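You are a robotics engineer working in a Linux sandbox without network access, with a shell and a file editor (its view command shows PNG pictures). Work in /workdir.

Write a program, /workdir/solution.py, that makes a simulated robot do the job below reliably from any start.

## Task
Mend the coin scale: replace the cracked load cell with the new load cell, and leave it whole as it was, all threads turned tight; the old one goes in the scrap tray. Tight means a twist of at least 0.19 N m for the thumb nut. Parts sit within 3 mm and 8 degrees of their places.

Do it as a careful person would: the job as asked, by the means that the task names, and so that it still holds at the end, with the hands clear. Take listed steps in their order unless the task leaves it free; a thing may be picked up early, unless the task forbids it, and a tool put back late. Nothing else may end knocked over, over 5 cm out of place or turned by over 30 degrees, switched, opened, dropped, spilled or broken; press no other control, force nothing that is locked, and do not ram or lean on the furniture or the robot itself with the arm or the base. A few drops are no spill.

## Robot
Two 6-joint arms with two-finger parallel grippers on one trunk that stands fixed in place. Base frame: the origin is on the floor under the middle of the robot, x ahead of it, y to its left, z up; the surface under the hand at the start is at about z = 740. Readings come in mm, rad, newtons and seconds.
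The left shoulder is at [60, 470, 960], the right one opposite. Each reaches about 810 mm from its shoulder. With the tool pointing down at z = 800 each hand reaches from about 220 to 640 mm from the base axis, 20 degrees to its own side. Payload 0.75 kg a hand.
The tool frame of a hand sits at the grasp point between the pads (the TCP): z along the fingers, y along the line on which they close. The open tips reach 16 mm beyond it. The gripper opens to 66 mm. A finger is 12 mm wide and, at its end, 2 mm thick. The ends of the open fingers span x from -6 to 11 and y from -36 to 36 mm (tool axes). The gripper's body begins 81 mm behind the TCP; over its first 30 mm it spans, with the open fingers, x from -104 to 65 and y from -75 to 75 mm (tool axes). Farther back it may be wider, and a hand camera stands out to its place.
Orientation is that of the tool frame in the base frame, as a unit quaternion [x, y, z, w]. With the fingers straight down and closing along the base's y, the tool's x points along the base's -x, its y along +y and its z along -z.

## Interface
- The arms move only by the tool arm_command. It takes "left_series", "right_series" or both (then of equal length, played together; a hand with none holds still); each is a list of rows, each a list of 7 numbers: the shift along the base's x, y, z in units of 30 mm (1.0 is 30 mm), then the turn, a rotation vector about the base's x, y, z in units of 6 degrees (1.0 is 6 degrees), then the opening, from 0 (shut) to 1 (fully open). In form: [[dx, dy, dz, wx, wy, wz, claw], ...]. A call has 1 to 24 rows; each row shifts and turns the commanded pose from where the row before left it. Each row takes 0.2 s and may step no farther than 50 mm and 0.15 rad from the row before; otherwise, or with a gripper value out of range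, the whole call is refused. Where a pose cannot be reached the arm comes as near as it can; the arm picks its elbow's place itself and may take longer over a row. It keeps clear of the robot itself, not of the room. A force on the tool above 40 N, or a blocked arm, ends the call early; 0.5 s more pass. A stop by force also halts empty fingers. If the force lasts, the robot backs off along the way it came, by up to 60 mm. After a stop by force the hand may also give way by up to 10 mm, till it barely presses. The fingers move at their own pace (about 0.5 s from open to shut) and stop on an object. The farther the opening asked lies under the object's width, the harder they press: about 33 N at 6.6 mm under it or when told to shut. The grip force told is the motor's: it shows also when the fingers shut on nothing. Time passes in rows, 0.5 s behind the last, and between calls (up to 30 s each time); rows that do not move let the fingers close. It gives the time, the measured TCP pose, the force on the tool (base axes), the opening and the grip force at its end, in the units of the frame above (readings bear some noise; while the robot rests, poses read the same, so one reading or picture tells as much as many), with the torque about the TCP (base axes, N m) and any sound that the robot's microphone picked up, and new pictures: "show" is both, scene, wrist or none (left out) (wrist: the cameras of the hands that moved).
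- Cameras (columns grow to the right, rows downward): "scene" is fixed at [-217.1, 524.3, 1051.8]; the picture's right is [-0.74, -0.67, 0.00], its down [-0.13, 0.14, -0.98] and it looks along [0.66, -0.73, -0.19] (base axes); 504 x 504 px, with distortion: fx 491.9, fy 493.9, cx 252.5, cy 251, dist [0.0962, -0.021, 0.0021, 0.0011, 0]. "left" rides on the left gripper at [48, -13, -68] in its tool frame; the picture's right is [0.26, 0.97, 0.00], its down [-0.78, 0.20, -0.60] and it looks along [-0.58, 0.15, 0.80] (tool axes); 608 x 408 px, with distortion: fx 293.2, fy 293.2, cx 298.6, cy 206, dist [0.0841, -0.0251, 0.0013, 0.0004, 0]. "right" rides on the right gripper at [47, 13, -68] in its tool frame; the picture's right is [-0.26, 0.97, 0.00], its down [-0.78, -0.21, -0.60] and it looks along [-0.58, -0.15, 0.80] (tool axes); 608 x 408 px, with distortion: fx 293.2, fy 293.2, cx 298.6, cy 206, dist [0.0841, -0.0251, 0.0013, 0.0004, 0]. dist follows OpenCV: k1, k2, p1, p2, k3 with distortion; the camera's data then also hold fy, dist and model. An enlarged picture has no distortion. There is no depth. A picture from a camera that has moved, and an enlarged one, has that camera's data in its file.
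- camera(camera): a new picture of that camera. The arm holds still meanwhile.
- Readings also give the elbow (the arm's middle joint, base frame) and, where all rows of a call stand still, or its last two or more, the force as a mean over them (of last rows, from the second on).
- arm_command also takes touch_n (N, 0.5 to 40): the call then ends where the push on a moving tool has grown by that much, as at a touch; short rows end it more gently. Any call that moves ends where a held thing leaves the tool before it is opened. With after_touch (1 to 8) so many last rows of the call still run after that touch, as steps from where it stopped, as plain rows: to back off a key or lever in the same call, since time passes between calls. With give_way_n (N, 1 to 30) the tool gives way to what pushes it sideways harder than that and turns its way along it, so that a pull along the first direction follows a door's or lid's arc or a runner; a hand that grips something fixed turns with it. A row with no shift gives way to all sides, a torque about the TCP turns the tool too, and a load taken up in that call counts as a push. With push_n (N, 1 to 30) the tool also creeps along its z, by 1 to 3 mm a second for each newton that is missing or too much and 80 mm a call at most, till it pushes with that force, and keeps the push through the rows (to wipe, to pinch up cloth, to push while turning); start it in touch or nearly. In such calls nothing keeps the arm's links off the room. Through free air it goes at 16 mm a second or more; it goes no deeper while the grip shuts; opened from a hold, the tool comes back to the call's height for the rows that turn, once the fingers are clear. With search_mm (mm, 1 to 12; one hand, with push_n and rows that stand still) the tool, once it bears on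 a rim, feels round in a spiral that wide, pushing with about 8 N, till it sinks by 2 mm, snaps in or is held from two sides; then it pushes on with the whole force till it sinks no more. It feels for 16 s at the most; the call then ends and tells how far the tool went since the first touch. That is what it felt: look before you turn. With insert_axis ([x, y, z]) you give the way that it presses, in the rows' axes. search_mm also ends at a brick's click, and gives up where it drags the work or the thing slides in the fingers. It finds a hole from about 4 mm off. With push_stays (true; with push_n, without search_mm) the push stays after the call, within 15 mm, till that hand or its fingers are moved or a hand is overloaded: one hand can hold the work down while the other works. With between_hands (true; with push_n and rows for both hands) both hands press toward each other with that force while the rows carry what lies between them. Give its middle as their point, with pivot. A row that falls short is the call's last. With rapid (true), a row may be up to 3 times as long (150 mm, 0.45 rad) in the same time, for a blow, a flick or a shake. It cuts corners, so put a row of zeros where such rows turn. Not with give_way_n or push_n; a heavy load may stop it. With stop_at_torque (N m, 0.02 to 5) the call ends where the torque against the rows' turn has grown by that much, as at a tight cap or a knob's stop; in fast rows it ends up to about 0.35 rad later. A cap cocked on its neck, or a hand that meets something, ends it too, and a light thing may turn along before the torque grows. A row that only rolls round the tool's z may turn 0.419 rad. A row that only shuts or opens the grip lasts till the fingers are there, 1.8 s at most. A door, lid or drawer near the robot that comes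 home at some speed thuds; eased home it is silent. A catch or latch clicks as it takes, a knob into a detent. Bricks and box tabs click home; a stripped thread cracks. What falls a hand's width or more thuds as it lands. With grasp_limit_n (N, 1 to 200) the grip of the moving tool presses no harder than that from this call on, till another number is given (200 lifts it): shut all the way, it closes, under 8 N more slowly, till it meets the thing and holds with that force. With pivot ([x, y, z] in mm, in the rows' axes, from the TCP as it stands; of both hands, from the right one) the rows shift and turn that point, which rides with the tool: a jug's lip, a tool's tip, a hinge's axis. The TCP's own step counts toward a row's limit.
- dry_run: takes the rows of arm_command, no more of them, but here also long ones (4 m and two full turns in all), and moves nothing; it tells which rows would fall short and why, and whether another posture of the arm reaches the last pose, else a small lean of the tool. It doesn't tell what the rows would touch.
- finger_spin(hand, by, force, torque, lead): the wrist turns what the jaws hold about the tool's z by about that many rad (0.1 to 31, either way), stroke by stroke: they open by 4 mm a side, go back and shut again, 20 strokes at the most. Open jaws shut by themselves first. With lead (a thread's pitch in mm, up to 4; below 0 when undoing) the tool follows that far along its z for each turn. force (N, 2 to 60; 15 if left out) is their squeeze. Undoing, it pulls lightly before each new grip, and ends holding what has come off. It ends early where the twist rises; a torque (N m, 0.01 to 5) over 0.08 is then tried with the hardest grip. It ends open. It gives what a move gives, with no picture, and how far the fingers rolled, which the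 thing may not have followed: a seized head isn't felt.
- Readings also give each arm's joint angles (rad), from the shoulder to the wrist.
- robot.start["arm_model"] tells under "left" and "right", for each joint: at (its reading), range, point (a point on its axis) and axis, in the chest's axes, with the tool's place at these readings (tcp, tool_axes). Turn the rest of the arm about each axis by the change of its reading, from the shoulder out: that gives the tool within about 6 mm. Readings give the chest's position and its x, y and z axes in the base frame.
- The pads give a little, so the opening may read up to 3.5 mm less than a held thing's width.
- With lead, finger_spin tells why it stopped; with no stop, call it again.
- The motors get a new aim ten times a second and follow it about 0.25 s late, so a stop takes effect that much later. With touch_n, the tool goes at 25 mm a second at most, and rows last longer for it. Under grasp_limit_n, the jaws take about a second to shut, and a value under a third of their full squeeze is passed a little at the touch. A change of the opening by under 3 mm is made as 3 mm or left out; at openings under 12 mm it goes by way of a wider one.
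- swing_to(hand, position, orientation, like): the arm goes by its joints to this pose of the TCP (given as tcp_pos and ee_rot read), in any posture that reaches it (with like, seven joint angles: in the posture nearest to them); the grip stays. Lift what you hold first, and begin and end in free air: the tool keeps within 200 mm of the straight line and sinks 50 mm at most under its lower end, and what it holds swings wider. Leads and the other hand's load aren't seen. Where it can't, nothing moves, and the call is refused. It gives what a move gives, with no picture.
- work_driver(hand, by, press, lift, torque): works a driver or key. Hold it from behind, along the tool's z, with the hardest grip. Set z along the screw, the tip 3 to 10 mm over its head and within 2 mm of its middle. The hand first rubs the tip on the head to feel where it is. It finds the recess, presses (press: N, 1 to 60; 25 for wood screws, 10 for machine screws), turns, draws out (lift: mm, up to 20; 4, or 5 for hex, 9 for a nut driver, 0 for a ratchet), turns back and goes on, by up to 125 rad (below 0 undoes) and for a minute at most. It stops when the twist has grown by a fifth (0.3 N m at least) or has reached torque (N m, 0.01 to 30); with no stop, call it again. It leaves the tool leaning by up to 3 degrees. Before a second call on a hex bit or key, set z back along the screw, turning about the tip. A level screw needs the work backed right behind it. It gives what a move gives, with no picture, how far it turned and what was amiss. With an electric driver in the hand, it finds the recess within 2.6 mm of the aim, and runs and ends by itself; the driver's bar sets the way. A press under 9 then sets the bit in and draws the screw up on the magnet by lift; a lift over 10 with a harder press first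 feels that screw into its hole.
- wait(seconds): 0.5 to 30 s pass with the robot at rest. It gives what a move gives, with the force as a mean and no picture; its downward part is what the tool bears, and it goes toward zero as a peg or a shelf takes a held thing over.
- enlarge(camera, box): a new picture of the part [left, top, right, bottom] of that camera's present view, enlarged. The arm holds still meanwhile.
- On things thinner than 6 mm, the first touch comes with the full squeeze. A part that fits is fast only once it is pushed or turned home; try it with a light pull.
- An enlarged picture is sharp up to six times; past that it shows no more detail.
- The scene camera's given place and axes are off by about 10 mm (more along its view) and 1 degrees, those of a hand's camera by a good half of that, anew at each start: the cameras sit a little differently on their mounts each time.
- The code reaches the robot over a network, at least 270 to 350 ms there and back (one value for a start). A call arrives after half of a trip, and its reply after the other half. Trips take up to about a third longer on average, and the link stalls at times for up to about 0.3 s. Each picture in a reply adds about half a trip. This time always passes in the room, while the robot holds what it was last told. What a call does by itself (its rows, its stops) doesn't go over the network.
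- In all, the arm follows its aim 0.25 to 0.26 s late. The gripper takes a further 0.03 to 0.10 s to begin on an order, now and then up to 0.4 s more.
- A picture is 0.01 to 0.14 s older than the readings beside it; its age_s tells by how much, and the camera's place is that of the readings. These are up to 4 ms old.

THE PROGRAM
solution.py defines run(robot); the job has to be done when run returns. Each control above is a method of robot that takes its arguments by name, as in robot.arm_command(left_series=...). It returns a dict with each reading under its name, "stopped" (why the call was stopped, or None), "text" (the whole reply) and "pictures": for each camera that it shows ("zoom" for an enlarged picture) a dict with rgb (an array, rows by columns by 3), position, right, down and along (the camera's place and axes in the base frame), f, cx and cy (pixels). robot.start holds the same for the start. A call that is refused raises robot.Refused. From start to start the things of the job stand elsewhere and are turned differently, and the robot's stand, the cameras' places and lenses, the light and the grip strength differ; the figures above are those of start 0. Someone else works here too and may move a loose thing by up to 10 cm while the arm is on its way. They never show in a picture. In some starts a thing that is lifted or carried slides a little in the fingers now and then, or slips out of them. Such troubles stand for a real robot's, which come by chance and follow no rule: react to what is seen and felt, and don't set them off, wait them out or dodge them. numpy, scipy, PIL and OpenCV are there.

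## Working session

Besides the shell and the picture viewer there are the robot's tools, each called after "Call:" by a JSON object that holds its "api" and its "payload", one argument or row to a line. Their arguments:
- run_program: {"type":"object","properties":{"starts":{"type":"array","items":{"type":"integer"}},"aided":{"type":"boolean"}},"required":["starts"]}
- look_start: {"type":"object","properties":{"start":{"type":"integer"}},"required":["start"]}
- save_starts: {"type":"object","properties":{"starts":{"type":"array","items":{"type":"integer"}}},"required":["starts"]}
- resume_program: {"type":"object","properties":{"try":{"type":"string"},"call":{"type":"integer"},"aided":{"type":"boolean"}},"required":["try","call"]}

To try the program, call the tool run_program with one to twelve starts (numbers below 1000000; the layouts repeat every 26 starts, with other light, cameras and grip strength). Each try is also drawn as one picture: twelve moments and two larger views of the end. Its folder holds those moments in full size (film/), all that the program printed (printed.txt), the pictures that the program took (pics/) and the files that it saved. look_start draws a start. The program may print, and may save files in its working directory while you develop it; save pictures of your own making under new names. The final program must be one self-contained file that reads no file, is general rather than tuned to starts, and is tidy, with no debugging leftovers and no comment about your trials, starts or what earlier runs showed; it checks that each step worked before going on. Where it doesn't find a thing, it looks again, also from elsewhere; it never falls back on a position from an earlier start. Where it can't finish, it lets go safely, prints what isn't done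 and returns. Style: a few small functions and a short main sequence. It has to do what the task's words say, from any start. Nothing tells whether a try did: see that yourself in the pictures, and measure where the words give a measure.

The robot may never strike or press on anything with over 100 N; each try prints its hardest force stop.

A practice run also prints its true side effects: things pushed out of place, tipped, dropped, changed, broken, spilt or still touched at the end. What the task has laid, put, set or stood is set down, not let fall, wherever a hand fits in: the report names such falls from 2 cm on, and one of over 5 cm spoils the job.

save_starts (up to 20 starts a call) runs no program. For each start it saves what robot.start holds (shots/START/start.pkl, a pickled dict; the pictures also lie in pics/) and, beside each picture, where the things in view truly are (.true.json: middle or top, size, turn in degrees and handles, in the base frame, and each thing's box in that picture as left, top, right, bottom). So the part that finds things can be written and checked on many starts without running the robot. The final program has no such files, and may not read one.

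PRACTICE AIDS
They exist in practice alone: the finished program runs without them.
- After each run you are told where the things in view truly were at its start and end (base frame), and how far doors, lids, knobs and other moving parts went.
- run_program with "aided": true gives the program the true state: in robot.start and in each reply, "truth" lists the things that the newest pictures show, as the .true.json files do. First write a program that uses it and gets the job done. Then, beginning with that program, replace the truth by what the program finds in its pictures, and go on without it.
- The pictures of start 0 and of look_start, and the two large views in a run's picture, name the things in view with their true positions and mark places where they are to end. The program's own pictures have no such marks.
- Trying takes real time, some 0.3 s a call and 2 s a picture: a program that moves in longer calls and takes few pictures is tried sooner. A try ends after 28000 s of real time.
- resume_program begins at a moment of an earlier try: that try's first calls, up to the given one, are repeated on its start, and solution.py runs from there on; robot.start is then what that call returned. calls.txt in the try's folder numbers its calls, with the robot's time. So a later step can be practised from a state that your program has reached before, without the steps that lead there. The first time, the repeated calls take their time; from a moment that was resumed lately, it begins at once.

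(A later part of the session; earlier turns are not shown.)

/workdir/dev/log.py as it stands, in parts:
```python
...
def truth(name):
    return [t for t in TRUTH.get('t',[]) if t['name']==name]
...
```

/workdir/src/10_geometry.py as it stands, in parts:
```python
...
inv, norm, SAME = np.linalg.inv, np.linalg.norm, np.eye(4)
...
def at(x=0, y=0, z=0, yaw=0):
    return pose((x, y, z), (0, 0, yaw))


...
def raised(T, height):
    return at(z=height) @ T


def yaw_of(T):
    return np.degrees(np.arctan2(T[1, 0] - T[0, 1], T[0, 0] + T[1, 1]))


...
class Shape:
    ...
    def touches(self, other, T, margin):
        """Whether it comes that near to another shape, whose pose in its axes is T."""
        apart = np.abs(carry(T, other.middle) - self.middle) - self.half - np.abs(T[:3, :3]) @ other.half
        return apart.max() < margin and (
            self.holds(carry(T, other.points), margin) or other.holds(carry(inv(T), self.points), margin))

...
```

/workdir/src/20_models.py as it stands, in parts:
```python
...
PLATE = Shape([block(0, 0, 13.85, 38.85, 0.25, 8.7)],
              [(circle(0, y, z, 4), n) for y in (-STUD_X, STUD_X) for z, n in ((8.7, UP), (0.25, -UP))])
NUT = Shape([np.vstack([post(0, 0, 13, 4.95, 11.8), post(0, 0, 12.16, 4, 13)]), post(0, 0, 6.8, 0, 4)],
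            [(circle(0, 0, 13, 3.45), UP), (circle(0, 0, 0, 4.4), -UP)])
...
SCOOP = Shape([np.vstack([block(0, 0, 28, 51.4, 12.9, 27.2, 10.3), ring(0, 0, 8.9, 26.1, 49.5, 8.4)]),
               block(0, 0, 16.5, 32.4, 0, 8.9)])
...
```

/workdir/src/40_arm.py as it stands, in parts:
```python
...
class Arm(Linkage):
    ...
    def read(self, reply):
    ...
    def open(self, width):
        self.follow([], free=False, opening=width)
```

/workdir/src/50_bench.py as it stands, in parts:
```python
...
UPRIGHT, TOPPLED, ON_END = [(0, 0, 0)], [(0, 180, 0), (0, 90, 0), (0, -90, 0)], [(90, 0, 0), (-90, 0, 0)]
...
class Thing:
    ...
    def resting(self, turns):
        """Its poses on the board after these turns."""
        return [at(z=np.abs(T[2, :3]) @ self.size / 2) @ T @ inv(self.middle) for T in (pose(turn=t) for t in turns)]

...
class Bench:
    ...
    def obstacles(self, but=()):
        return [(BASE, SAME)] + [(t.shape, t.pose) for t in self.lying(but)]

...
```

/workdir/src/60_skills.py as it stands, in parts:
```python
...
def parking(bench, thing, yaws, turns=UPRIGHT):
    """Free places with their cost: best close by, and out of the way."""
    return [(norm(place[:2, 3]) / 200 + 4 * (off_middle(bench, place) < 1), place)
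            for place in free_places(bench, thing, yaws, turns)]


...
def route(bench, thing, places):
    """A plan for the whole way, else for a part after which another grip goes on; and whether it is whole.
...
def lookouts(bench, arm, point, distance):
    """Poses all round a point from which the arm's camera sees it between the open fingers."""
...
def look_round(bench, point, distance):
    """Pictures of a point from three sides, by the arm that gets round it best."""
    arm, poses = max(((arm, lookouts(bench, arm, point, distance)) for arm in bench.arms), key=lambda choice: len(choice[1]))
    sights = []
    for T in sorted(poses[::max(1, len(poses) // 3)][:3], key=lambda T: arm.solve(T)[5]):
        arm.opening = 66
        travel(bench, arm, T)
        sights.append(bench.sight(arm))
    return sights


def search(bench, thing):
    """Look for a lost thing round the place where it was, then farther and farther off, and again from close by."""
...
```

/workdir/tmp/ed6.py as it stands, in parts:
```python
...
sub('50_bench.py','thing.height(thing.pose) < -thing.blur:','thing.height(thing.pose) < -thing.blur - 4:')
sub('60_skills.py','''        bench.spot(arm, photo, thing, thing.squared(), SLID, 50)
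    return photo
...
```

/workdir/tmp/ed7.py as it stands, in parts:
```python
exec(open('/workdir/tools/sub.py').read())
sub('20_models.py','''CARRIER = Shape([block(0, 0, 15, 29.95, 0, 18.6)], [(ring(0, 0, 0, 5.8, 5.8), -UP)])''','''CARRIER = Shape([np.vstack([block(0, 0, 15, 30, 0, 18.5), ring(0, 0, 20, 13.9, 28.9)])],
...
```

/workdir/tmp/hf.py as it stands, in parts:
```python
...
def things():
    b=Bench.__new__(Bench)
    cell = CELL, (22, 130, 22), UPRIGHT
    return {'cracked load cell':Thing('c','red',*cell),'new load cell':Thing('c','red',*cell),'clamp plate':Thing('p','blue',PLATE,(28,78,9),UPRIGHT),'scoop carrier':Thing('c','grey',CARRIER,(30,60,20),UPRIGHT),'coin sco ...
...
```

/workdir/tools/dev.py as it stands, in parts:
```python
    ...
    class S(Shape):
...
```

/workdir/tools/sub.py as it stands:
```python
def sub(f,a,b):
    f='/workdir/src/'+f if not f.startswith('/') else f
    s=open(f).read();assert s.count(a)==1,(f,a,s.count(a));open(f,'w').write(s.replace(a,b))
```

```bash
cd /workdir && python3 - <<'E'
exec(open('tools/sub.py').read())
sub('60_skills.py',"""    arm, poses = max(((arm, lookouts(bench, arm, point, distance)) for arm in bench.arms), key=lambda choice: len(choice[1]))
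    sights = []
""","""    choices, sights = [(arm, lookouts(bench, arm, point, distance)) for arm in bench.arms], []
    arm, poses = max(choices, key=lambda choice: len(choice[1]))
""")
E
python3 - <<'E'
import re,glob
for f in sorted(glob.glob('/workdir/runs/0[12]*/log.txt')):
    L=open(f).read().split('\n');done=0;last=''
    for i,l in enumerate(L):
        m=re.search(r'DONE (\d+)',l)
        if m: done=int(m[1])
        if 'left the tool' in l and ' move ' in l and 'stop_at_torque' not in l:
            p=re.search(r'to \[(.*?)\] err \[(.*?)\]',l);xyz=[float(a)+float(b) for a,b in zip(p[1].split(),p[2].split())]
            t=next((x for x in L[i:i+6] if 'TROUBLE' in x),'');d=[x for x in L[i:i+200] if 'discover' in x and 'True' in x][:2]
            print(f.split('/')[-2],'step',done+1,[round(v) for v in xyz],re.sub(r'.*TROUBLE the (.*?) (is|does).*',r'\1',t),'|',re.sub(r' +',' ',re.sub(r'.*views (.*) truth.*',r'\1',d[-1])) if d else '')
E
```

```text
019_start0 step 1 [-66, 176, 106]  | 
019_start2 step 1 [2, -86, 106]  | 
020_start43 step 2 [0, -26, 97] scoop carrier | [76 165s] discover scoop carrier True [-58.7 -30.4 41.71 6.04 91.66 3.94] up [-1. 0.07 -0.03] truth []
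020_start47 step 4 [52, 153, 99] thumb nut | [166 362s] discover thumb nut True [145.52 184.09 2.91 179.69 -0. -99.88] up [-0. 0.01 -1. ] truth []
024_start43 step 4 [47, -277, 25] thumb nut | [249 605s] discover thumb nut True [ 37.8 -258.23 0.64 1.73 0. -152.44] up [0. 0.03 1. ] truth []
024_start46 step 4 [37, 129, 85] thumb nut | [252 614s] discover thumb nut True [ 50.73 159.39 0.83 17.45 0. -144. ] up [-0. 0.3 0.95] truth []
025_start53 step 13 [-131, 94, 51] coin scoop | [-130.48 73.43 0.24 0.29 -0.96 1.22] up [0.02 0.01 1. ]
025_start54 step 3 [23, -85, 89] thumb nut | [ 31.33 -53.55 28.63 179.66 -0. 27.19] up [-0. 0.01 -1. ]
025_start59 step 9 [-19, 167, 83] thumb nut | [-34.19 207.17 0.48 2.12 0. 16.71] up [0. 0.04 1. ]
025_start62 step 10 [-79, -42, 70] thumb nut | [-91.93 -80.6 -0.07 4.97 -0. -10.9 ] up [0. 0.09 1. ]
027_start69 step 9 [40, -148, 66] thumb nut | [ 136.62 -120.48 -11.09 5.99 -0. -90.1 ] up [0. 0.1 0.99]
029_start76 step 8 [-3, 74, 105] clamp plate | [ -4.48 142.21 6.64 -0.65 -26.68 72.9 ] up [ 0.45 -0.01 0.89]
029_start80 step 7 [-13, 233, 44]  | [ -9.43 212.6 -0.17 0.2 0.49 11.47] up [-0.01 0. 1. ]
029_start81 step 8 [-135, 241, 50] clamp plate | [-136.12 240.97 0.41 0.24 1.61 90.35] up [-0.03 0. 1. ]
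029_start83 step 8 [-62, 209, 51] clamp plate | [-61.67 211.36 -0.41 0.01 0.51 91.53] up [-0.01 0. 1. ]
029_start83 step 9 [-53, 135, 83] thumb nut | [-86.19 187.43 12.78 178.78 0. 112.53] up [-0. 0.02 -1. ]
```

```bash
cd /workdir && sed -n 1,30p tools/fake.py | cut -c1-240; ls shots | tr '\n' ' '
```

```text
"""fake.py START... : runs solution.py against a kinematic stand-in with stubbed vision (logic check only)
EV=slipK (K-th lift), move ; REST=index into UPRIGHT+TOPPLED+ON_END"""
import sys,os,pickle,glob,json,types,numpy as np
os.makedirs('/workdir/tmp/fake',exist_ok=True);os.chdir('/workdir/tmp/fake')
exec(compile(open('/workdir/solution.py').read(),'solution.py','exec'))
EV=os.environ.get('EV','');rng=np.random.default_rng(int(os.environ.get('SEED',0)));ALL=UPRIGHT+TOPPLED+ON_END
class Refused(Exception): pass
def overlap(p,o,m): return (p.min(0)<o.max(0)+m).all() and (o.min(0)<p.max(0)+m).all()
GAPS=[];LAST=[time.time()]
def flat(t,P):
    old=t.pose;t.pose=P;M=P@t.middle;M=nudged(M,np.r_[0,0,0,t.slant(2)]);t.pose=old
    h=t.size[2]/2 if abs(M[2,2])>0.9 else t.size[0]/2 if t.shape is NUT else np.abs(M[2,:3])@t.size/2
    return M@inv(t.middle),M[2,3]-h
def ik(a,T):
    x,y,z=carry(T,(0,0,-a.hand))-a.shoulder[:3,3];A,B=a.upper,a.fore;c=(x*x+y*y+z*z-A*A-B*B)/(2*A*B)
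    if c>1: print('UNREACHABLE',CALL[0])
    bend=np.arccos(min(c,1));yaw,pitch=np.arctan2(y,x),np.arctan2(np.hypot(x,y),z)-np.arctan2(B*np.sin(bend),A+B*np.cos(bend))
    M=(at(yaw=np.degrees(yaw))@pose(turn=(0,np.degrees(pitch+bend),0))).T@T
    return np.array([yaw,pitch,bend,np.arctan2(M[1,2],M[0,2]),np.arccos(M[2,2]),np.arctan2(M[2,1],-M[2,0])])
class Fake:
    hit=None
    Refused=Refused
    def __init__(s,n):
        s.start=pickle.load(open(f'/workdir/shots/{n}/start.pkl','rb'));s.r={k:v for k,v in s.start.items() if k!='pictures'};T={}
        for f in glob.glob(f'/workdir/shots/{n}/pics/*.true.json'):
            for t in json.load(open(f))['things']: T[t['name']]=t
        s.o=np.r_[T['coin scale base']['centre'][:2],749];s.b=Bench(s);t=T['new load cell']
        s.b.new.pose=at(*(np.array(t['centre'])-s.o)[:2],0,t['yaw']+90);s.b.tray.pose=at(-115,-250);s.b.new.lost=s.b.tray.lost=False;s.b.carrier.under=s.b.scoop.under=None;s.b.carrier.mount=s.b.carrier.pose;s.b.scoop.mount=s.b.scoop.pose;s.
        s.turns={};s.cmd={};s.lifts=0
        for a in s.b.arms: a.base=at(*-s.o);s.cmd[a.name]=nudged(a.aim,rng.normal(0,[1.5,1.5,2,.3,.3,.4])-[0,0,3,0,0,0]);a.w=66;a.g=1+rng.normal(0,0.2,6);a.dg=1+rng.normal(0,0.08,6)
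0 1 10 11 12 13 14 15 16 17 18 19 2 20 21 22 23 24 25 26 27 28 29 3 30 31 32 33 34 35 36 37 38 39 4 5 6 7 8 9 
```

```bash
cd /workdir && cat > tmp/land.py <<'E'
exec(open('/workdir/tools/dev.py').read())
import time
class Rb:
    start=pickle.load(open('/workdir/shots/0/start.pkl','rb'))
def load(run,tag):
    L=pickle.load(open(glob.glob(f'/workdir/runs/{run}')[0]+'/log.pkl','rb'));S=[e for e in L if e['kind']=='snap' and e['tag']==tag][-1]['state'];b=Bench(Rb)
    for a,d in zip(b.arms,S['arms']): a.__dict__.update(d)
    b.free=S['free']
    for t,d in zip(b.things,S['things']): t.__dict__.update(d)
    return b
rng=np.random.default_rng(int(sys.argv[1]))
def sample(b,t):
    while True:
        k=rng.choice(4,p=[.6,.4,0,0] if t.shape in(NUT,PLATE) else [.7,.3,0,0] if t.shape is SCOOP else [.55,.15,.15,.15]);rest=t.resting(UPRIGHT+TOPPLED)[k]
        x,y=rng.uniform(-90,90),rng.uniform(-130,140);z=15.9 if abs(x)<66 and abs(y)<106 else 0
        P=at(x,y,z,rng.uniform(0,360))@rest
        if not any(s.touches(t.shape,inv(T)@raised(P,0.6),0) for s,T in b.obstacles([t])): return P,k
if __name__=='__main__':
  cases={'nut3':('s2',3),'nut9':('s8',4),'nut10':('s9',3),'plate8':('s7',2),'carrier':('s11',5),'cell':('s6',1)}
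  for run in sys.argv[2:]:
    for name,(tag,i) in cases.items():
        b=load(run,tag);t=b.things[i];bad=[];n=8;t0=time.time()
        for _ in range(n):
            t.pose,k=sample(b,t);t.seated=t.lost=False;P=t.pose
            places=parking(b,t,[0,90,180,270]) if t.shape is NUT else [(0,t.seat)]
            try: route(b,t,places)
            except Trouble: bad.append((*(P@t.middle)[:3,3].round().astype(int).tolist(),int(yaw_of(P)),int(k)))
        print(run,name,len(bad),'/',n,bad,'%.0fs'%(time.time()-t0),flush=True)
E
export OMP_NUM_THREADS=1 OPENBLAS_NUM_THREADS=1; (timeout 550 python3 tmp/land.py 1 027_start64 027_start71 > tmp/l1.txt 2>&1 & timeout 550 python3 tmp/land.py 2 027_start66 027_start72 > tmp/l2.txt 2>&1; wait); cat tmp/l1.txt tmp/l2.txt | cut -c1-220
```

```text
027_start64 nut3 1 / 8 [(85, 9, 6, 41, 0)] 81s
027_start64 nut9 1 / 8 [(24, -27, 22, -98, 0)] 49s
027_start64 nut10 1 / 8 [(85, 39, 6, -110, 0)] 47s
027_start64 plate8 2 / 8 [(42, 32, 20, 0, 1), (22, 5, 20, 13, 0)] 93s
027_start64 carrier 0 / 8 [] 86s
027_start64 cell 0 / 8 [] 76s
027_start71 nut3 1 / 8 [(25, 21, 22, 0, 1)] 68s
027_start66 nut3 2 / 8 [(28, 22, 22, 54, 0), (30, -16, 22, -132, 0)] 141s
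027_start66 nut9 0 / 8 [] 73s
027_start66 nut10 2 / 8 [(83, 62, 6, -94, 0), (32, 3, 22, -31, 0)] 115s
027_start66 plate8 0 / 8 [] 114s
027_start66 carrier 0 / 8 [] 78s
```

```bash
cd /workdir && ls && ls src tools exp old && wc -l src/*.py && cat tools/fakes.sh && cat tools/build.py
```

```text
dev
exp
old
pics
runs
shots
solution.py
src
start0
tmp
tools
exp:
e1.py
e10.py
e11.py
e12.py
e13.py
e14.py
e2.py
e3.py
e4.py
e5.py
e6.py
e7.py
e8.py
e9.py
kin.py
lib0.py
lib1.py

old:
src0
src_a
src_b
src_c
src_d
src_e
src_f
src_g
src_h
src_i
src_j

src:
10_geometry.py
20_models.py
30_photo.py
40_arm.py
50_bench.py
60_skills.py
70_nuts.py
80_main.py

tools:
build.py
dev.py
disc.py
fake.py
fakes.sh
last.py
lg.sh
mk.py
moves.py
plancheck.py
pmodel.py
runlib.py
sheet.py
show.py
sub.py
table.py
tile.py
  167 src/10_geometry.py
   49 src/20_models.py
  206 src/30_photo.py
  249 src/40_arm.py
  313 src/50_bench.py
  380 src/60_skills.py
  144 src/70_nuts.py
  110 src/80_main.py
 1618 total
#!/bin/bash
cd /workdir; export OMP_NUM_THREADS=1 OPENBLAS_NUM_THREADS=1
printf '%s\n' "$@" | timeout 570 xargs -P2 -n1 python3 tools/fake.py 2>&1 | sed 's/array//g;s/np.float64//g;s/  */ /g' | grep -v '^$'
"""build.py [exp.py] [run tag]  -> solution.py; without arguments the final program"""
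import sys,glob,pickle,zlib,base64
parts=[open(f).read().strip('\n') for f in sorted(glob.glob('/workdir/src/*.py'))]
if len(sys.argv)>1:
    parts.append(open('/workdir/dev/log.py').read())
    if len(sys.argv)>2:
        L=pickle.load(open(sorted(glob.glob(f'/workdir/runs/{sys.argv[2]}*'))[0]+'/log.pkl','rb'))
        e=[e for e in L if e['kind']=='snap' and e['tag']==sys.argv[3]][-1]
        parts.append('BLOB=%r'%base64.b64encode(zlib.compress(pickle.dumps(e['state']))));print('resume at call',e['call']);parts.insert(-2,parts.pop()+';TAG=%r'%sys.argv[3])
    parts.append(open(sys.argv[1]).read())
open('/workdir/solution.py','w').write('\n\n\n'.join(parts)+'\n')
compile(open('/workdir/solution.py').read(),'s','exec')
```

```bash
cd /workdir && cat src/10_geometry.py src/20_models.py src/30_photo.py
```

```text
"""Replace the coin scale's cracked load cell.

Every pose comes from fitting the edges of a known shape to a hand camera's picture. The scale shows in nearly
every picture, so each arm keeps learning its own errors from it. The main sequence is in run, at the end."""
import copy
from functools import lru_cache
from itertools import islice, product

import cv2
import numpy as np
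from scipy.spatial import ConvexHull
from scipy.spatial.transform import Rotation

inv, norm, SAME = np.linalg.inv, np.linalg.norm, np.eye(4)


# ---------------------------------------------------------------- poses (4 x 4; mm, degrees)

def pose(shift=(0, 0, 0), turn=(0, 0, 0)):
    T = np.eye(4)
    T[:3, :3], T[:3, 3] = cv2.Rodrigues(np.radians(np.array(turn, float)))[0], shift
    return T


def at(x=0, y=0, z=0, yaw=0):
    return pose((x, y, z), (0, 0, yaw))


def turn_of(T):
    return Rotation.from_matrix(T[:3, :3]).as_rotvec(degrees=True)


def six(T):
    return np.r_[T[:3, 3], turn_of(T)]


def gap(A, B):
    """The shift and turn, in the outer axes, that take pose A to pose B."""
    return np.r_[B[:3, 3] - A[:3, 3], turn_of(B @ inv(A))]


def nudged(T, step):
    """The pose T after a shift, and a turn about its own origin, both in the outer axes."""
    return pose(T[:3, 3] + step[:3], step[3:]) @ pose(-T[:3, 3]) @ T


def carry(T, points):
    return np.asarray(points, float) @ T[:3, :3].T + T[:3, 3]


def raised(T, height):
    return at(z=height) @ T


def yaw_of(T):
    return np.degrees(np.arctan2(T[1, 0] - T[0, 1], T[0, 0] + T[1, 1]))


def levelled(T):
    return at(*T[:3, 3], yaw_of(T))


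def tilt_of(T):
    return np.degrees(np.arccos(np.clip(T[2, 2], -1, 1)))


# ---------------------------------------------------------------- shapes

def ring(x, y, z, half_x, half_y, radius=0, steps=6):
    """The outline of a level rectangle with round corners."""
    points = []
    for k, (sx, sy) in enumerate([(1, 1), (-1, 1), (-1, -1), (1, -1)]):
        for a in (k + np.linspace(0, 1, steps + 1 if radius else 1)) * np.pi / 2:
            points.append((x + sx * (half_x - radius) + radius * np.cos(a),
                           y + sy * (half_y - radius) + radius * np.sin(a), z))
    return np.array(points)


def circle(x, y, z, radius):
    return ring(x, y, z, radius, radius, radius, 8 if radius > 6 else 4)


def block(x, y, half_x, half_y, bottom, top, radius=0):
    return np.vstack([ring(x, y, z, half_x, half_y, radius) for z in (bottom, top)])


def slab(x, y, half_x, half_y, bottom, top, radius):
    """A block with all its edges rounded."""
    rings = []
    for a in np.radians([0, 30, 60, 90]):
        out, rise = radius * np.cos(a) + 0.05, radius * (1 - np.sin(a))
        rings += [ring(x, y, z, half_x - radius + out, half_y - radius + out, out, 3)
                  for z in (bottom + rise, top - rise)]
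    return np.vstack(rings)


def post(x, y, radius, bottom, top):
    return np.vstack([circle(x, y, z, radius) for z in (bottom, top)])


def pin(x, y, radius, bottom, top):
    """A post with a round tip."""
    return np.vstack([post(x, y, radius, bottom, top - radius), circle(x, y, top - 0.4 * radius, 0.8 * radius),
                      circle(x, y, top, 0.3 * radius)])


class Shape:
    """Convex solids and outlines drawn on them, as the edge points that a camera can see."""

    def __init__(self, solids, outlines=(), spacing=2.0, above=-np.inf):
        self.corners, self.planes, edges = [np.array(s, float) for s in solids], [], []
        for points in self.corners:
            hull = ConvexHull(points)
            self.planes.append(np.unique(hull.equations.round(5), axis=0))
            for i, j in ((i, j) for i, near in enumerate(hull.neighbors) for j in near if i < j):
                n, m = hull.equations[[i, j], :3]
                if n @ m < 0.9995:
                    a, b = points[np.intersect1d(hull.simplices[i], hull.simplices[j])]
                    edges.append((a, b, n, m, n @ m < 0.8))
        for line, n in outlines:
            edges += [(a, b, n, n, True) for a, b in zip(line, np.roll(line, 1, 0)) if norm(a - b) > 1e-6]
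        rows = []
        for a, b, n, m, sharp in edges:
            count = int(np.ceil(norm(b - a) / spacing))
            rows += [np.r_[a + (b - a) * (k + 0.5) / count, (b - a) / count, n, m, sharp] for k in range(count)]
        rows = np.array([row for row in rows if row[2] > above])
        self.points, self.steps, self.sharp = rows[:, :3], rows[:, 3:6], rows[:, 12] > 0
        self.normals, self.half = rows[:, 6:12].reshape(-1, 2, 3), np.ptp(np.vstack(solids), axis=0) / 2
        self.middle = np.vstack(solids).min(0) + self.half

    def hides(self, eye, points, margin=-0.25):
        """Which points lie behind the solids, grown by margin, as seen from eye."""
        hidden = np.zeros(len(points), bool)
        for planes in self.planes:
            start = planes[:, :3] @ eye + planes[:, 3] - margin
            slope = (points - eye) @ planes[:, :3].T
            cut = -start / np.where(np.abs(slope) < 1e-9, 1e-9, slope)
            enter = np.where(slope < 0, cut, 0).max(1).clip(0)
            hidden |= enter < np.where(slope >= 0, cut, 1).min(1).clip(None, 1)
        return hidden

    def holds(self, points, margin):
        """Whether any of the points lies in the solids, grown by margin."""
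        points = points[(np.abs(points - self.middle) < self.half + margin).all(1)]
        return len(points) > 0 and any(((points @ p[:, :3].T + p[:, 3]).max(1) < margin).any() for p in self.planes)

    def touches(self, other, T, margin):
        """Whether it comes that near to another shape, whose pose in its axes is T."""
        apart = np.abs(carry(T, other.middle) - self.middle) - self.half - np.abs(T[:3, :3]) @ other.half
        return apart.max() < margin and (
            self.holds(carry(T, other.points), margin) or other.holds(carry(inv(T), self.points), margin))

    def seen_from(self, eye):
        facing = np.einsum('ijk,ik->ij', self.normals, eye - self.points) > 0
        index = np.flatnonzero(np.where(self.sharp, facing.any(1), facing[:, 0] != facing[:, 1]))
        return index[~self.hides(eye, self.points[index])]


def joined(placed):
    """One shape out of several (shape, pose)."""
    whole = copy.copy(placed[0][0])
    whole.planes = [planes @ inv(T) for shape, T in placed for planes in shape.planes]
    whole.points = np.vstack([carry(T, shape.points) for shape, T in placed])
    whole.steps = np.vstack([shape.steps @ T[:3, :3].T for shape, T in placed])
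    whole.normals = np.vstack([shape.normals @ T[:3, :3].T for shape, T in placed])
    whole.sharp = np.concatenate([shape.sharp for shape, _ in placed])
    return whole
# ---------------------------------------------------------------- the things, in their own axes
# The scale's axes start on the board under the middle of its base; y runs toward the clamp.

UP, DOWN = np.array([0, 0, 1.0]), pose(turn=(0, 180, 0))
STUD_X, STUD_Y, STUD_TOP = 28, 72, 68
ON_PINS, ON_CELL, ON_CARRIER, IN_TRAY = at(0, 27, 28), at(0, -52, 22), at(z=11.9), at(z=4)
THREAD, PITCH = 6, 1

BASE = Shape([slab(0, 0, 68, 108.1, 3.3, 15.9, 3.8), slab(0, 71.9, 37.9, 21.9, 14, 28, 1.2),
              slab(-53.2, -33, 12.9, 64.9, 13, 24.6, 1.9), post(0, -25, 5.9, 15.9, 26.4)]
             + [block(s * 72.2, 0, 3.8, 64.5, 0, 4.4) for s in (-1, 1)]
             + [block(0, s * 112.4, 40.7, 3.6, 0, 4.4) for s in (-1, 1)]
             + [post(s * STUD_X, STUD_Y, 2.9, 28, STUD_TOP) for s in (-1, 1)]
             + [pin(0, STUD_Y + s * 12, 3, 28, 38) for s in (-1, 1)],
             [(ring(-53.2, -0.9, 24.9, 7.6, 24.9, 1.5), UP), (ring(0, STUD_Y, 28, 5.9, 5.9), UP)], above=5)
CELL = Shape([block(0, 0, 10.9, 64.85, 0, 22), block(0, -52, 5, 5, 22, 32.5)],
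             [(circle(0, y, 22, 3.6), UP) for y in (33, 57)]
             + [(ring(0, 0, 22, 8, 15), UP), (ring(0, -30, 22, 9, 13), UP)])
LABELS = np.array([(x, y, 22) for x, y in product((-6, 0, 6), range(-41, -17, 3))]
                  + [(x, y, z) for x, y, z in product((-10.9, 10.9), range(-48, -26, 3), (5, 11, 17))])
PLATE = Shape([block(0, 0, 13.85, 38.85, 0.25, 8.7)],
              [(circle(0, y, z, 4), n) for y in (-STUD_X, STUD_X) for z, n in ((8.7, UP), (0.25, -UP))])
NUT = Shape([np.vstack([post(0, 0, 13, 4.95, 11.8), post(0, 0, 12.16, 4, 13)]), post(0, 0, 6.8, 0, 4)],
            [(circle(0, 0, 13, 3.45), UP), (circle(0, 0, 0, 4.4), -UP)])
CARRIER = Shape([np.vstack([block(0, 0, 15, 30, 0, 18.5), ring(0, 0, 20, 13.9, 28.9)])],
                [(ring(0, 0, 20, 14.8, 7.7), UP), (ring(0, 0, 0, 5.8, 5.8), -UP)])
SCOOP = Shape([np.vstack([block(0, 0, 28, 51.4, 12.9, 27.2, 10.3), ring(0, 0, 8.9, 26.1, 49.5, 8.4)]),
               block(0, 0, 16.5, 32.4, 0, 8.9)])
TRAY = Shape([block(0, 0, 50, 95, 0, 4)] + [block(s * 48.5, 0, 1.5, 88, 4, 30) for s in (-1, 1)]
             + [block(0, s * 93.5, 43, 1.5, 4, 30) for s in (-1, 1)], spacing=4, above=29)

FINGER = np.array([(-1.9, 0.25, 16.9), (8, 0.25, 16.9), (-1.9, 1.8, 16.9), (8, 1.8, 16.9),
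                   (-20.6, 5.25, -36.3), (18.7, 5.25, -36.3), (-20.6, 24.6, -36.3), (18.7, 24.6, -36.3),
                   (-26, 7, -56), (26, 7, -51), (-26, 32, -56), (26, 32, -51)])
PALM = Shape([block(0, 0, 32, 75, -111, -78), block(-65, 0, 40, 35, -140, -81), block(50, 0, 16, 30, -90, -56)],
             spacing=8)
BEHIND = Shape([[(x, y, z) for x, z in ((110, -20), (310, 340), (500, 340), (500, -20)) for y in (-600, 600)]],
               spacing=200)


def over_ground(points):
    """How high the points are above the board or, beside it, the table."""
    return points[:, 2] + 9 * (np.abs(points[:, :2] - (-45, 0)) > (145, 370)).any(1)


@lru_cache(maxsize=None)
def fingers(width, corners=len(FINGER)):
    """Both fingers in the tool's axes; the first eight corners are the wedges that the camera sees."""
    return Shape([(FINGER[:corners] + [0, width / 2, 0]) * [1, side, 1] for side in (1, -1)], above=-31)
# ---------------------------------------------------------------- finding a known shape in a picture

FAINT, PAD = 0.015, 90
# How far from the outline edges are sought, round by round (pixels).
WIDE, MIDDLING, NARROW = (8, 6, 4, 3, 2, 2, 1.4, 1, 1), (4, 3, 2, 2, 1.4, 1.4, 1, 1, 0.8, 0.8), (1.4, 1, 1, 0.8, 0.8, 0.8)
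# Tests on the logs of green over red, of green over blue, and of the brightness over the board's.
COLOURS = {'board': lambda a, b, c: np.hypot(a - 0.08, b - 0.27) < 0.11,
           'green': lambda a, b, c: (a > 0.25) & (b > 0.08),
           'blue': lambda a, b, c: (a > 0.15) & (b < -0.12) & (c > -0.9),
           'brass': lambda a, b, c: (b > 0.52) & (a < -0.05),
           'red': lambda a, b, c: (a < -0.35) & (b < 0.25),
           'grey': lambda a, b, c: np.hypot(a + 0.03, b - 0.04) < 0.09}


class Photo:
    """A picture; poses here are in the camera's axes (right, down, along)."""

    def __init__(self, picture):
        self.rgb = np.asarray(picture['rgb'])
        self.size = np.array(self.rgb.shape[1::-1])
        self.focus = np.array([picture['f'], picture.get('fy', picture['f'])])
        self.middle = np.array([picture['cx'], picture['cy']])
        self.dist = np.array(picture.get('dist', np.zeros(5)), float)
        self.told = np.eye(4)
        self.told[:3] = np.column_stack([picture[k] for k in ('right', 'down', 'along', 'position')])
        self.told[:3, :3] = Rotation.from_matrix(self.told[:3, :3]).as_matrix()
        self.smooth = cv2.GaussianBlur(self.rgb.astype(np.float32), (0, 0), 0.8)
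        level = cv2.GaussianBlur(self.smooth, (0, 0), 6) + 30
        gx, gy = (cv2.Sobel(self.smooth, cv2.CV_32F, *d, scale=1 / 8) / level for d in ((1, 0), (0, 1)))
        self.slopes = np.dstack([(gx * gx).mean(2), (gx * gy).mean(2), (gy * gy).mean(2)])
        red, green, blue = np.moveaxis(np.log(self.smooth + 12), 2, 0)
        self.tint, self.maps = np.dstack([green - red, green - blue, green]), {}
        board = np.hypot(green - red - 0.08, green - blue - 0.27) < 0.16
        self.tint -= np.median(self.tint[board], 0) - [0.08, 0.27, 0] if board.sum() > 5000 else [0, 0, 4.9]

    def colour(self, name):
        return COLOURS[name](*np.moveaxis(self.tint, 2, 0))

    def cover(self, blockers):
        """The pixels that these (shape, pose, margin) cover."""
        mask = np.zeros(self.rgb.shape[:2], np.uint8)
        for points in (carry(T, corners) for shape, T, _ in blockers for corners in shape.corners):
            if points[:, 2].min() > 2:
                cv2.fillConvexPoly(mask, cv2.convexHull(self.project(points).astype(np.int32)), 1)
        return cv2.dilate(mask, np.ones((9, 9), np.uint8)) > 0

    def project(self, points):
        xy = points[:, :2] / points[:, 2:].clip(1)
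        r2 = (xy ** 2).sum(1, keepdims=True).clip(None, 2)
        k1, k2, p1, p2 = self.dist[:4]
        xy = xy * (1 + k1 * r2 + k2 * r2 ** 2 + 2 * (xy @ [p2, p1]).clip(-1, 1)[:, None]) + r2 * [p2, p1]
        return xy * self.focus + self.middle

    def rays(self, pixels):
        K = np.array([[self.focus[0], 0, self.middle[0]], [0, self.focus[1], self.middle[1]], [0, 0, 1]])
        xy = cv2.undistortPoints(np.array(pixels, float).reshape(-1, 1, 2), K, self.dist).reshape(-1, 2)
        return np.c_[xy, np.ones(len(xy))]

    def ground(self, view):
        """Where the ray of each pixel meets the board."""
        camera = inv(view)
        rays = self.rays(np.indices(self.size).T) @ camera[:3, :3].T
        return (camera[:2, 3] - camera[2, 3] * rays[:, :2] / rays[:, 2:].clip(None, -0.01)).reshape(*self.size[::-1], 2)

    def inside(self, pixels, border=3):
        return ((pixels > border) & (pixels < self.size - 1 - border)).all(-1)

    @staticmethod
    def edginess(slopes, nx, ny):
        """The tone's slope across the direction (nx, ny), less that along it."""
        xx, xy, yy = np.moveaxis(slopes, -1, 0)
        across = (xx * nx * nx + 2 * xy * nx * ny + yy * ny * ny).clip(0)
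        return (np.sqrt(across) - 1.5 * np.sqrt((xx + yy - across).clip(0))).clip(0)

    def profile(self, pixels, normals, offsets):
        grid = (pixels[:, None] + normals[:, None] * offsets[:, None]).astype(np.float32)
        slopes = cv2.remap(self.slopes, grid[..., 0], grid[..., 1], cv2.INTER_CUBIC)
        return self.edginess(slopes, normals[:, :1], normals[:, 1:])

    def edge_maps(self, blur):
        """How near each pixel is to an edge, for twelve directions of the edge."""
        if blur not in self.maps:
            maps = []
            for a in np.arange(12) * np.pi / 12:
                e = self.edginess(self.slopes, np.cos(a), np.sin(a)).astype(np.float32) ** 2
                e = cv2.dilate(e / (e + FAINT ** 2), np.ones((3, 3)))
                maps.append(cv2.GaussianBlur(e, (0, 0), blur) - 0.6 * cv2.GaussianBlur(e, (0, 0), 3 * blur + 2))
            self.maps[blur] = np.pad(np.array(maps), ((0, 0), (PAD, PAD), (PAD, PAD)))
        return self.maps[blur]

    def outline(self, shape, T, blockers=()):
        """The shape's visible edge points, with their pixels, normals and weights."""
        index = shape.seen_from(inv(T)[:3, 3])
        points = carry(T, shape.points[index])
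        pixels = self.project(points)
        keep = self.inside(pixels)
        keep[keep] = ~hidden(points[keep], blockers)
        index, pixels = index[keep], pixels[keep]
        along = 10 * (self.project(carry(T, shape.points[index] + 0.1 * shape.steps[index])) - pixels)
        length = norm(along, axis=1) + 1e-9
        return shape.points[index], pixels, along[:, ::-1] * [1, -1] / length[:, None], (length / 4).clip(None, 1.5)


def scan(photo, shape, T, blockers, reach, blur=2):
    """Slide the shape's outline over the picture; gives the best score and that shift in pixels."""
    _, pixels, normals, weights = photo.outline(shape, T, blockers)
    if len(pixels) < 12:
        return 0, np.zeros(2)
    maps, reach = photo.edge_maps(blur), int(min(reach, PAD - 2)) // 2 * 2
    bins = np.round(np.arctan2(normals[:, 1], normals[:, 0]) * 12 / np.pi).astype(int) % 12
    total = np.zeros((reach + 1, reach + 1), np.float32)
    for (u, v), b, w in zip(np.round(pixels).astype(int) + PAD, bins, weights.astype(np.float32)):
        total += w * maps[b, v - reach:v + reach + 1:2, u - reach:u + reach + 1:2]
    v, u = np.unravel_index(total.argmax(), total.shape)
    return total.max() / (weights.sum() + 10), np.array([u, v]) * 2.0 - reach


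def edge_pull(photo, T, outline, width):
    """Normal equations that draw the outline onto the edges within about width pixels of it."""
    points, pixels, normals, weights = outline
    offsets = np.arange(-np.ceil(2.5 * width + 1), np.ceil(2.5 * width + 1) + 0.1, 0.5)
    e = photo.profile(pixels, normals, offsets)
    before, here, after = e[:, :-2], e[:, 1:-1], e[:, 2:]
    where = offsets[1:-1] + 0.25 * (after - before) / (2 * here - before - after).clip(1e-6)
    likely = ((here > before) & (here >= after)) * here ** 2 / (here ** 2 + FAINT ** 2)
    likely = likely * np.sqrt(here / (here + 4 * FAINT)) * np.exp(-0.5 * (where / width).clip(-9, 9) ** 2)
    total = likely.sum(1)
    miss = (likely * where.clip(-99, 99)).sum(1) / (total + 1e-9)
    w = weights * total / (total + 0.1) / width ** 2
    moves = [T @ pose(d[:3], d[3:]) for d in 0.01 * np.eye(6)]
    J = np.column_stack([((photo.project(carry(M, points)) - pixels) * normals).sum(1) * 100 for M in moves])
    support = (weights * (total / (total + 0.1))).sum()
    return J.T @ (J * w[:, None]), J.T @ (w * miss), support / (weights.sum() + 5)


def settle(views, T, guess, spread, widths):
    """Fit one pose to views (photo, shape, blockers, to the camera's axes), held near guess by spread (own axes).

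    Gives the pose, the share of the outline that found an edge, and the pose's covariance."""
    prior = np.diag(1 / np.square(spread, dtype=float))
    outlines = None
    for k, width in enumerate(widths):
        if k % 3 == 0:
            outlines = [photo.outline(shape, V @ T, blockers) for photo, shape, blockers, V in views]
        H, g, shares = prior.copy(), prior @ six(inv(T) @ guess), [0]
        for (photo, _, _, V), (points, _, normals, weights) in zip(views, outlines):
            if len(points) > 5:
                outline = points, photo.project(carry(V @ T, points)), normals, weights
                h, pull, share = edge_pull(photo, V @ T, outline, width)
                H, g, shares = H + h, g + pull, shares + [share]
        step = np.linalg.solve(H, g)
        T = T @ pose(step[:3], step[3:])
    return T, sum(shares) / len(views), inv(H)


def find(photo, shape, guess, blockers, spread, reach=0, still=False):
    """Fit a shape near its guessed pose, also after sliding it by up to reach pixels.

    One that should have stayed still is fitted to the very nearest edges too."""
    views, starts = [(photo, shape, blockers, SAME)], [(guess, MIDDLING)] + [(guess, NARROW)] * still
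    if reach > 4:
        shift = scan(photo, shape, guess, blockers, reach)[1] * carry(guess, shape.points)[:, 2].mean() / photo.focus
        starts.append((pose(np.r_[shift, 0]) @ guess, MIDDLING))
    return max((settle(views, T, guess, spread, widths) for T, widths in starts), key=lambda fit: fit[1])


def blobs(mask, near, count):
    """The middles of the mask's patches, large ones in parts, from the pixel near outward."""
    mask = cv2.morphologyEx(mask.astype(np.uint8), cv2.MORPH_OPEN, np.ones((3, 3), np.uint8))
    labels = cv2.connectedComponents(cv2.dilate(mask, np.ones((9, 9), np.uint8)))[1]
    pixels, middles = np.argwhere(mask)[:, ::-1], []
    while len(pixels) and len(middles) < count:
        u, v = pixels[norm(pixels - near, axis=1).argmin()]
        patch = (norm(pixels - (u, v), axis=1) < 90) & (labels[pixels[:, 1], pixels[:, 0]] == labels[v, u])
        middles += [pixels[patch].mean(0)] * int(patch.sum() > 30)
        pixels = pixels[~patch]
    return middles


def hidden(points, blockers):
    """Which points, in the camera's axes, lie behind one of the blockers (shape, pose, margin)."""
    behind = points[:, 2] < 20
    for shape, T, margin in blockers:
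        behind |= shape.hides(inv(T)[:3, 3], carry(inv(T), points), margin)
    return behind


def hunt(photo, view, shape, anchor, pixels, blockers, spread, rests=(SAME,)):
    """Fits of a shape whose point anchor shows near one of the pixels, in one of its rests and with any yaw.

    The first of the blockers are the fingers; on the others it may lie."""
    camera, tries, heights = inv(view), [], np.arange(64, -1, -4)
    for pixel, rest in product(pixels, rests):
        ray, point, scores = photo.rays([pixel])[0], carry(rest, anchor), []
        slope = camera[2, :3] @ ray
        if slope > -0.3:
            continue
        floor = (heights * hidden(np.outer((heights - camera[2, 3]) / slope, ray), blockers[1:])).max()
        depth = (floor + point[2] - camera[2, 3]) / slope
        for yaw in range(0, 360, 9):
            T = view @ at(*carry(camera, depth * ray), yaw) @ pose(-point) @ rest
            score, shift = scan(photo, shape, T, blockers[:1], 26, 3)
            scores.append((score, pose(np.r_[shift * depth / photo.focus, 0]) @ T))
        tries += sorted(scores, key=lambda t: -t[0])[:3]
    best = [T for _, T in sorted(tries, key=lambda t: -t[0])[:5 + len(rests)]]
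    return sorted((settle([(photo, shape, blockers, SAME)], T, T, spread, WIDE) for T in best), key=lambda fit: -fit[1])
```

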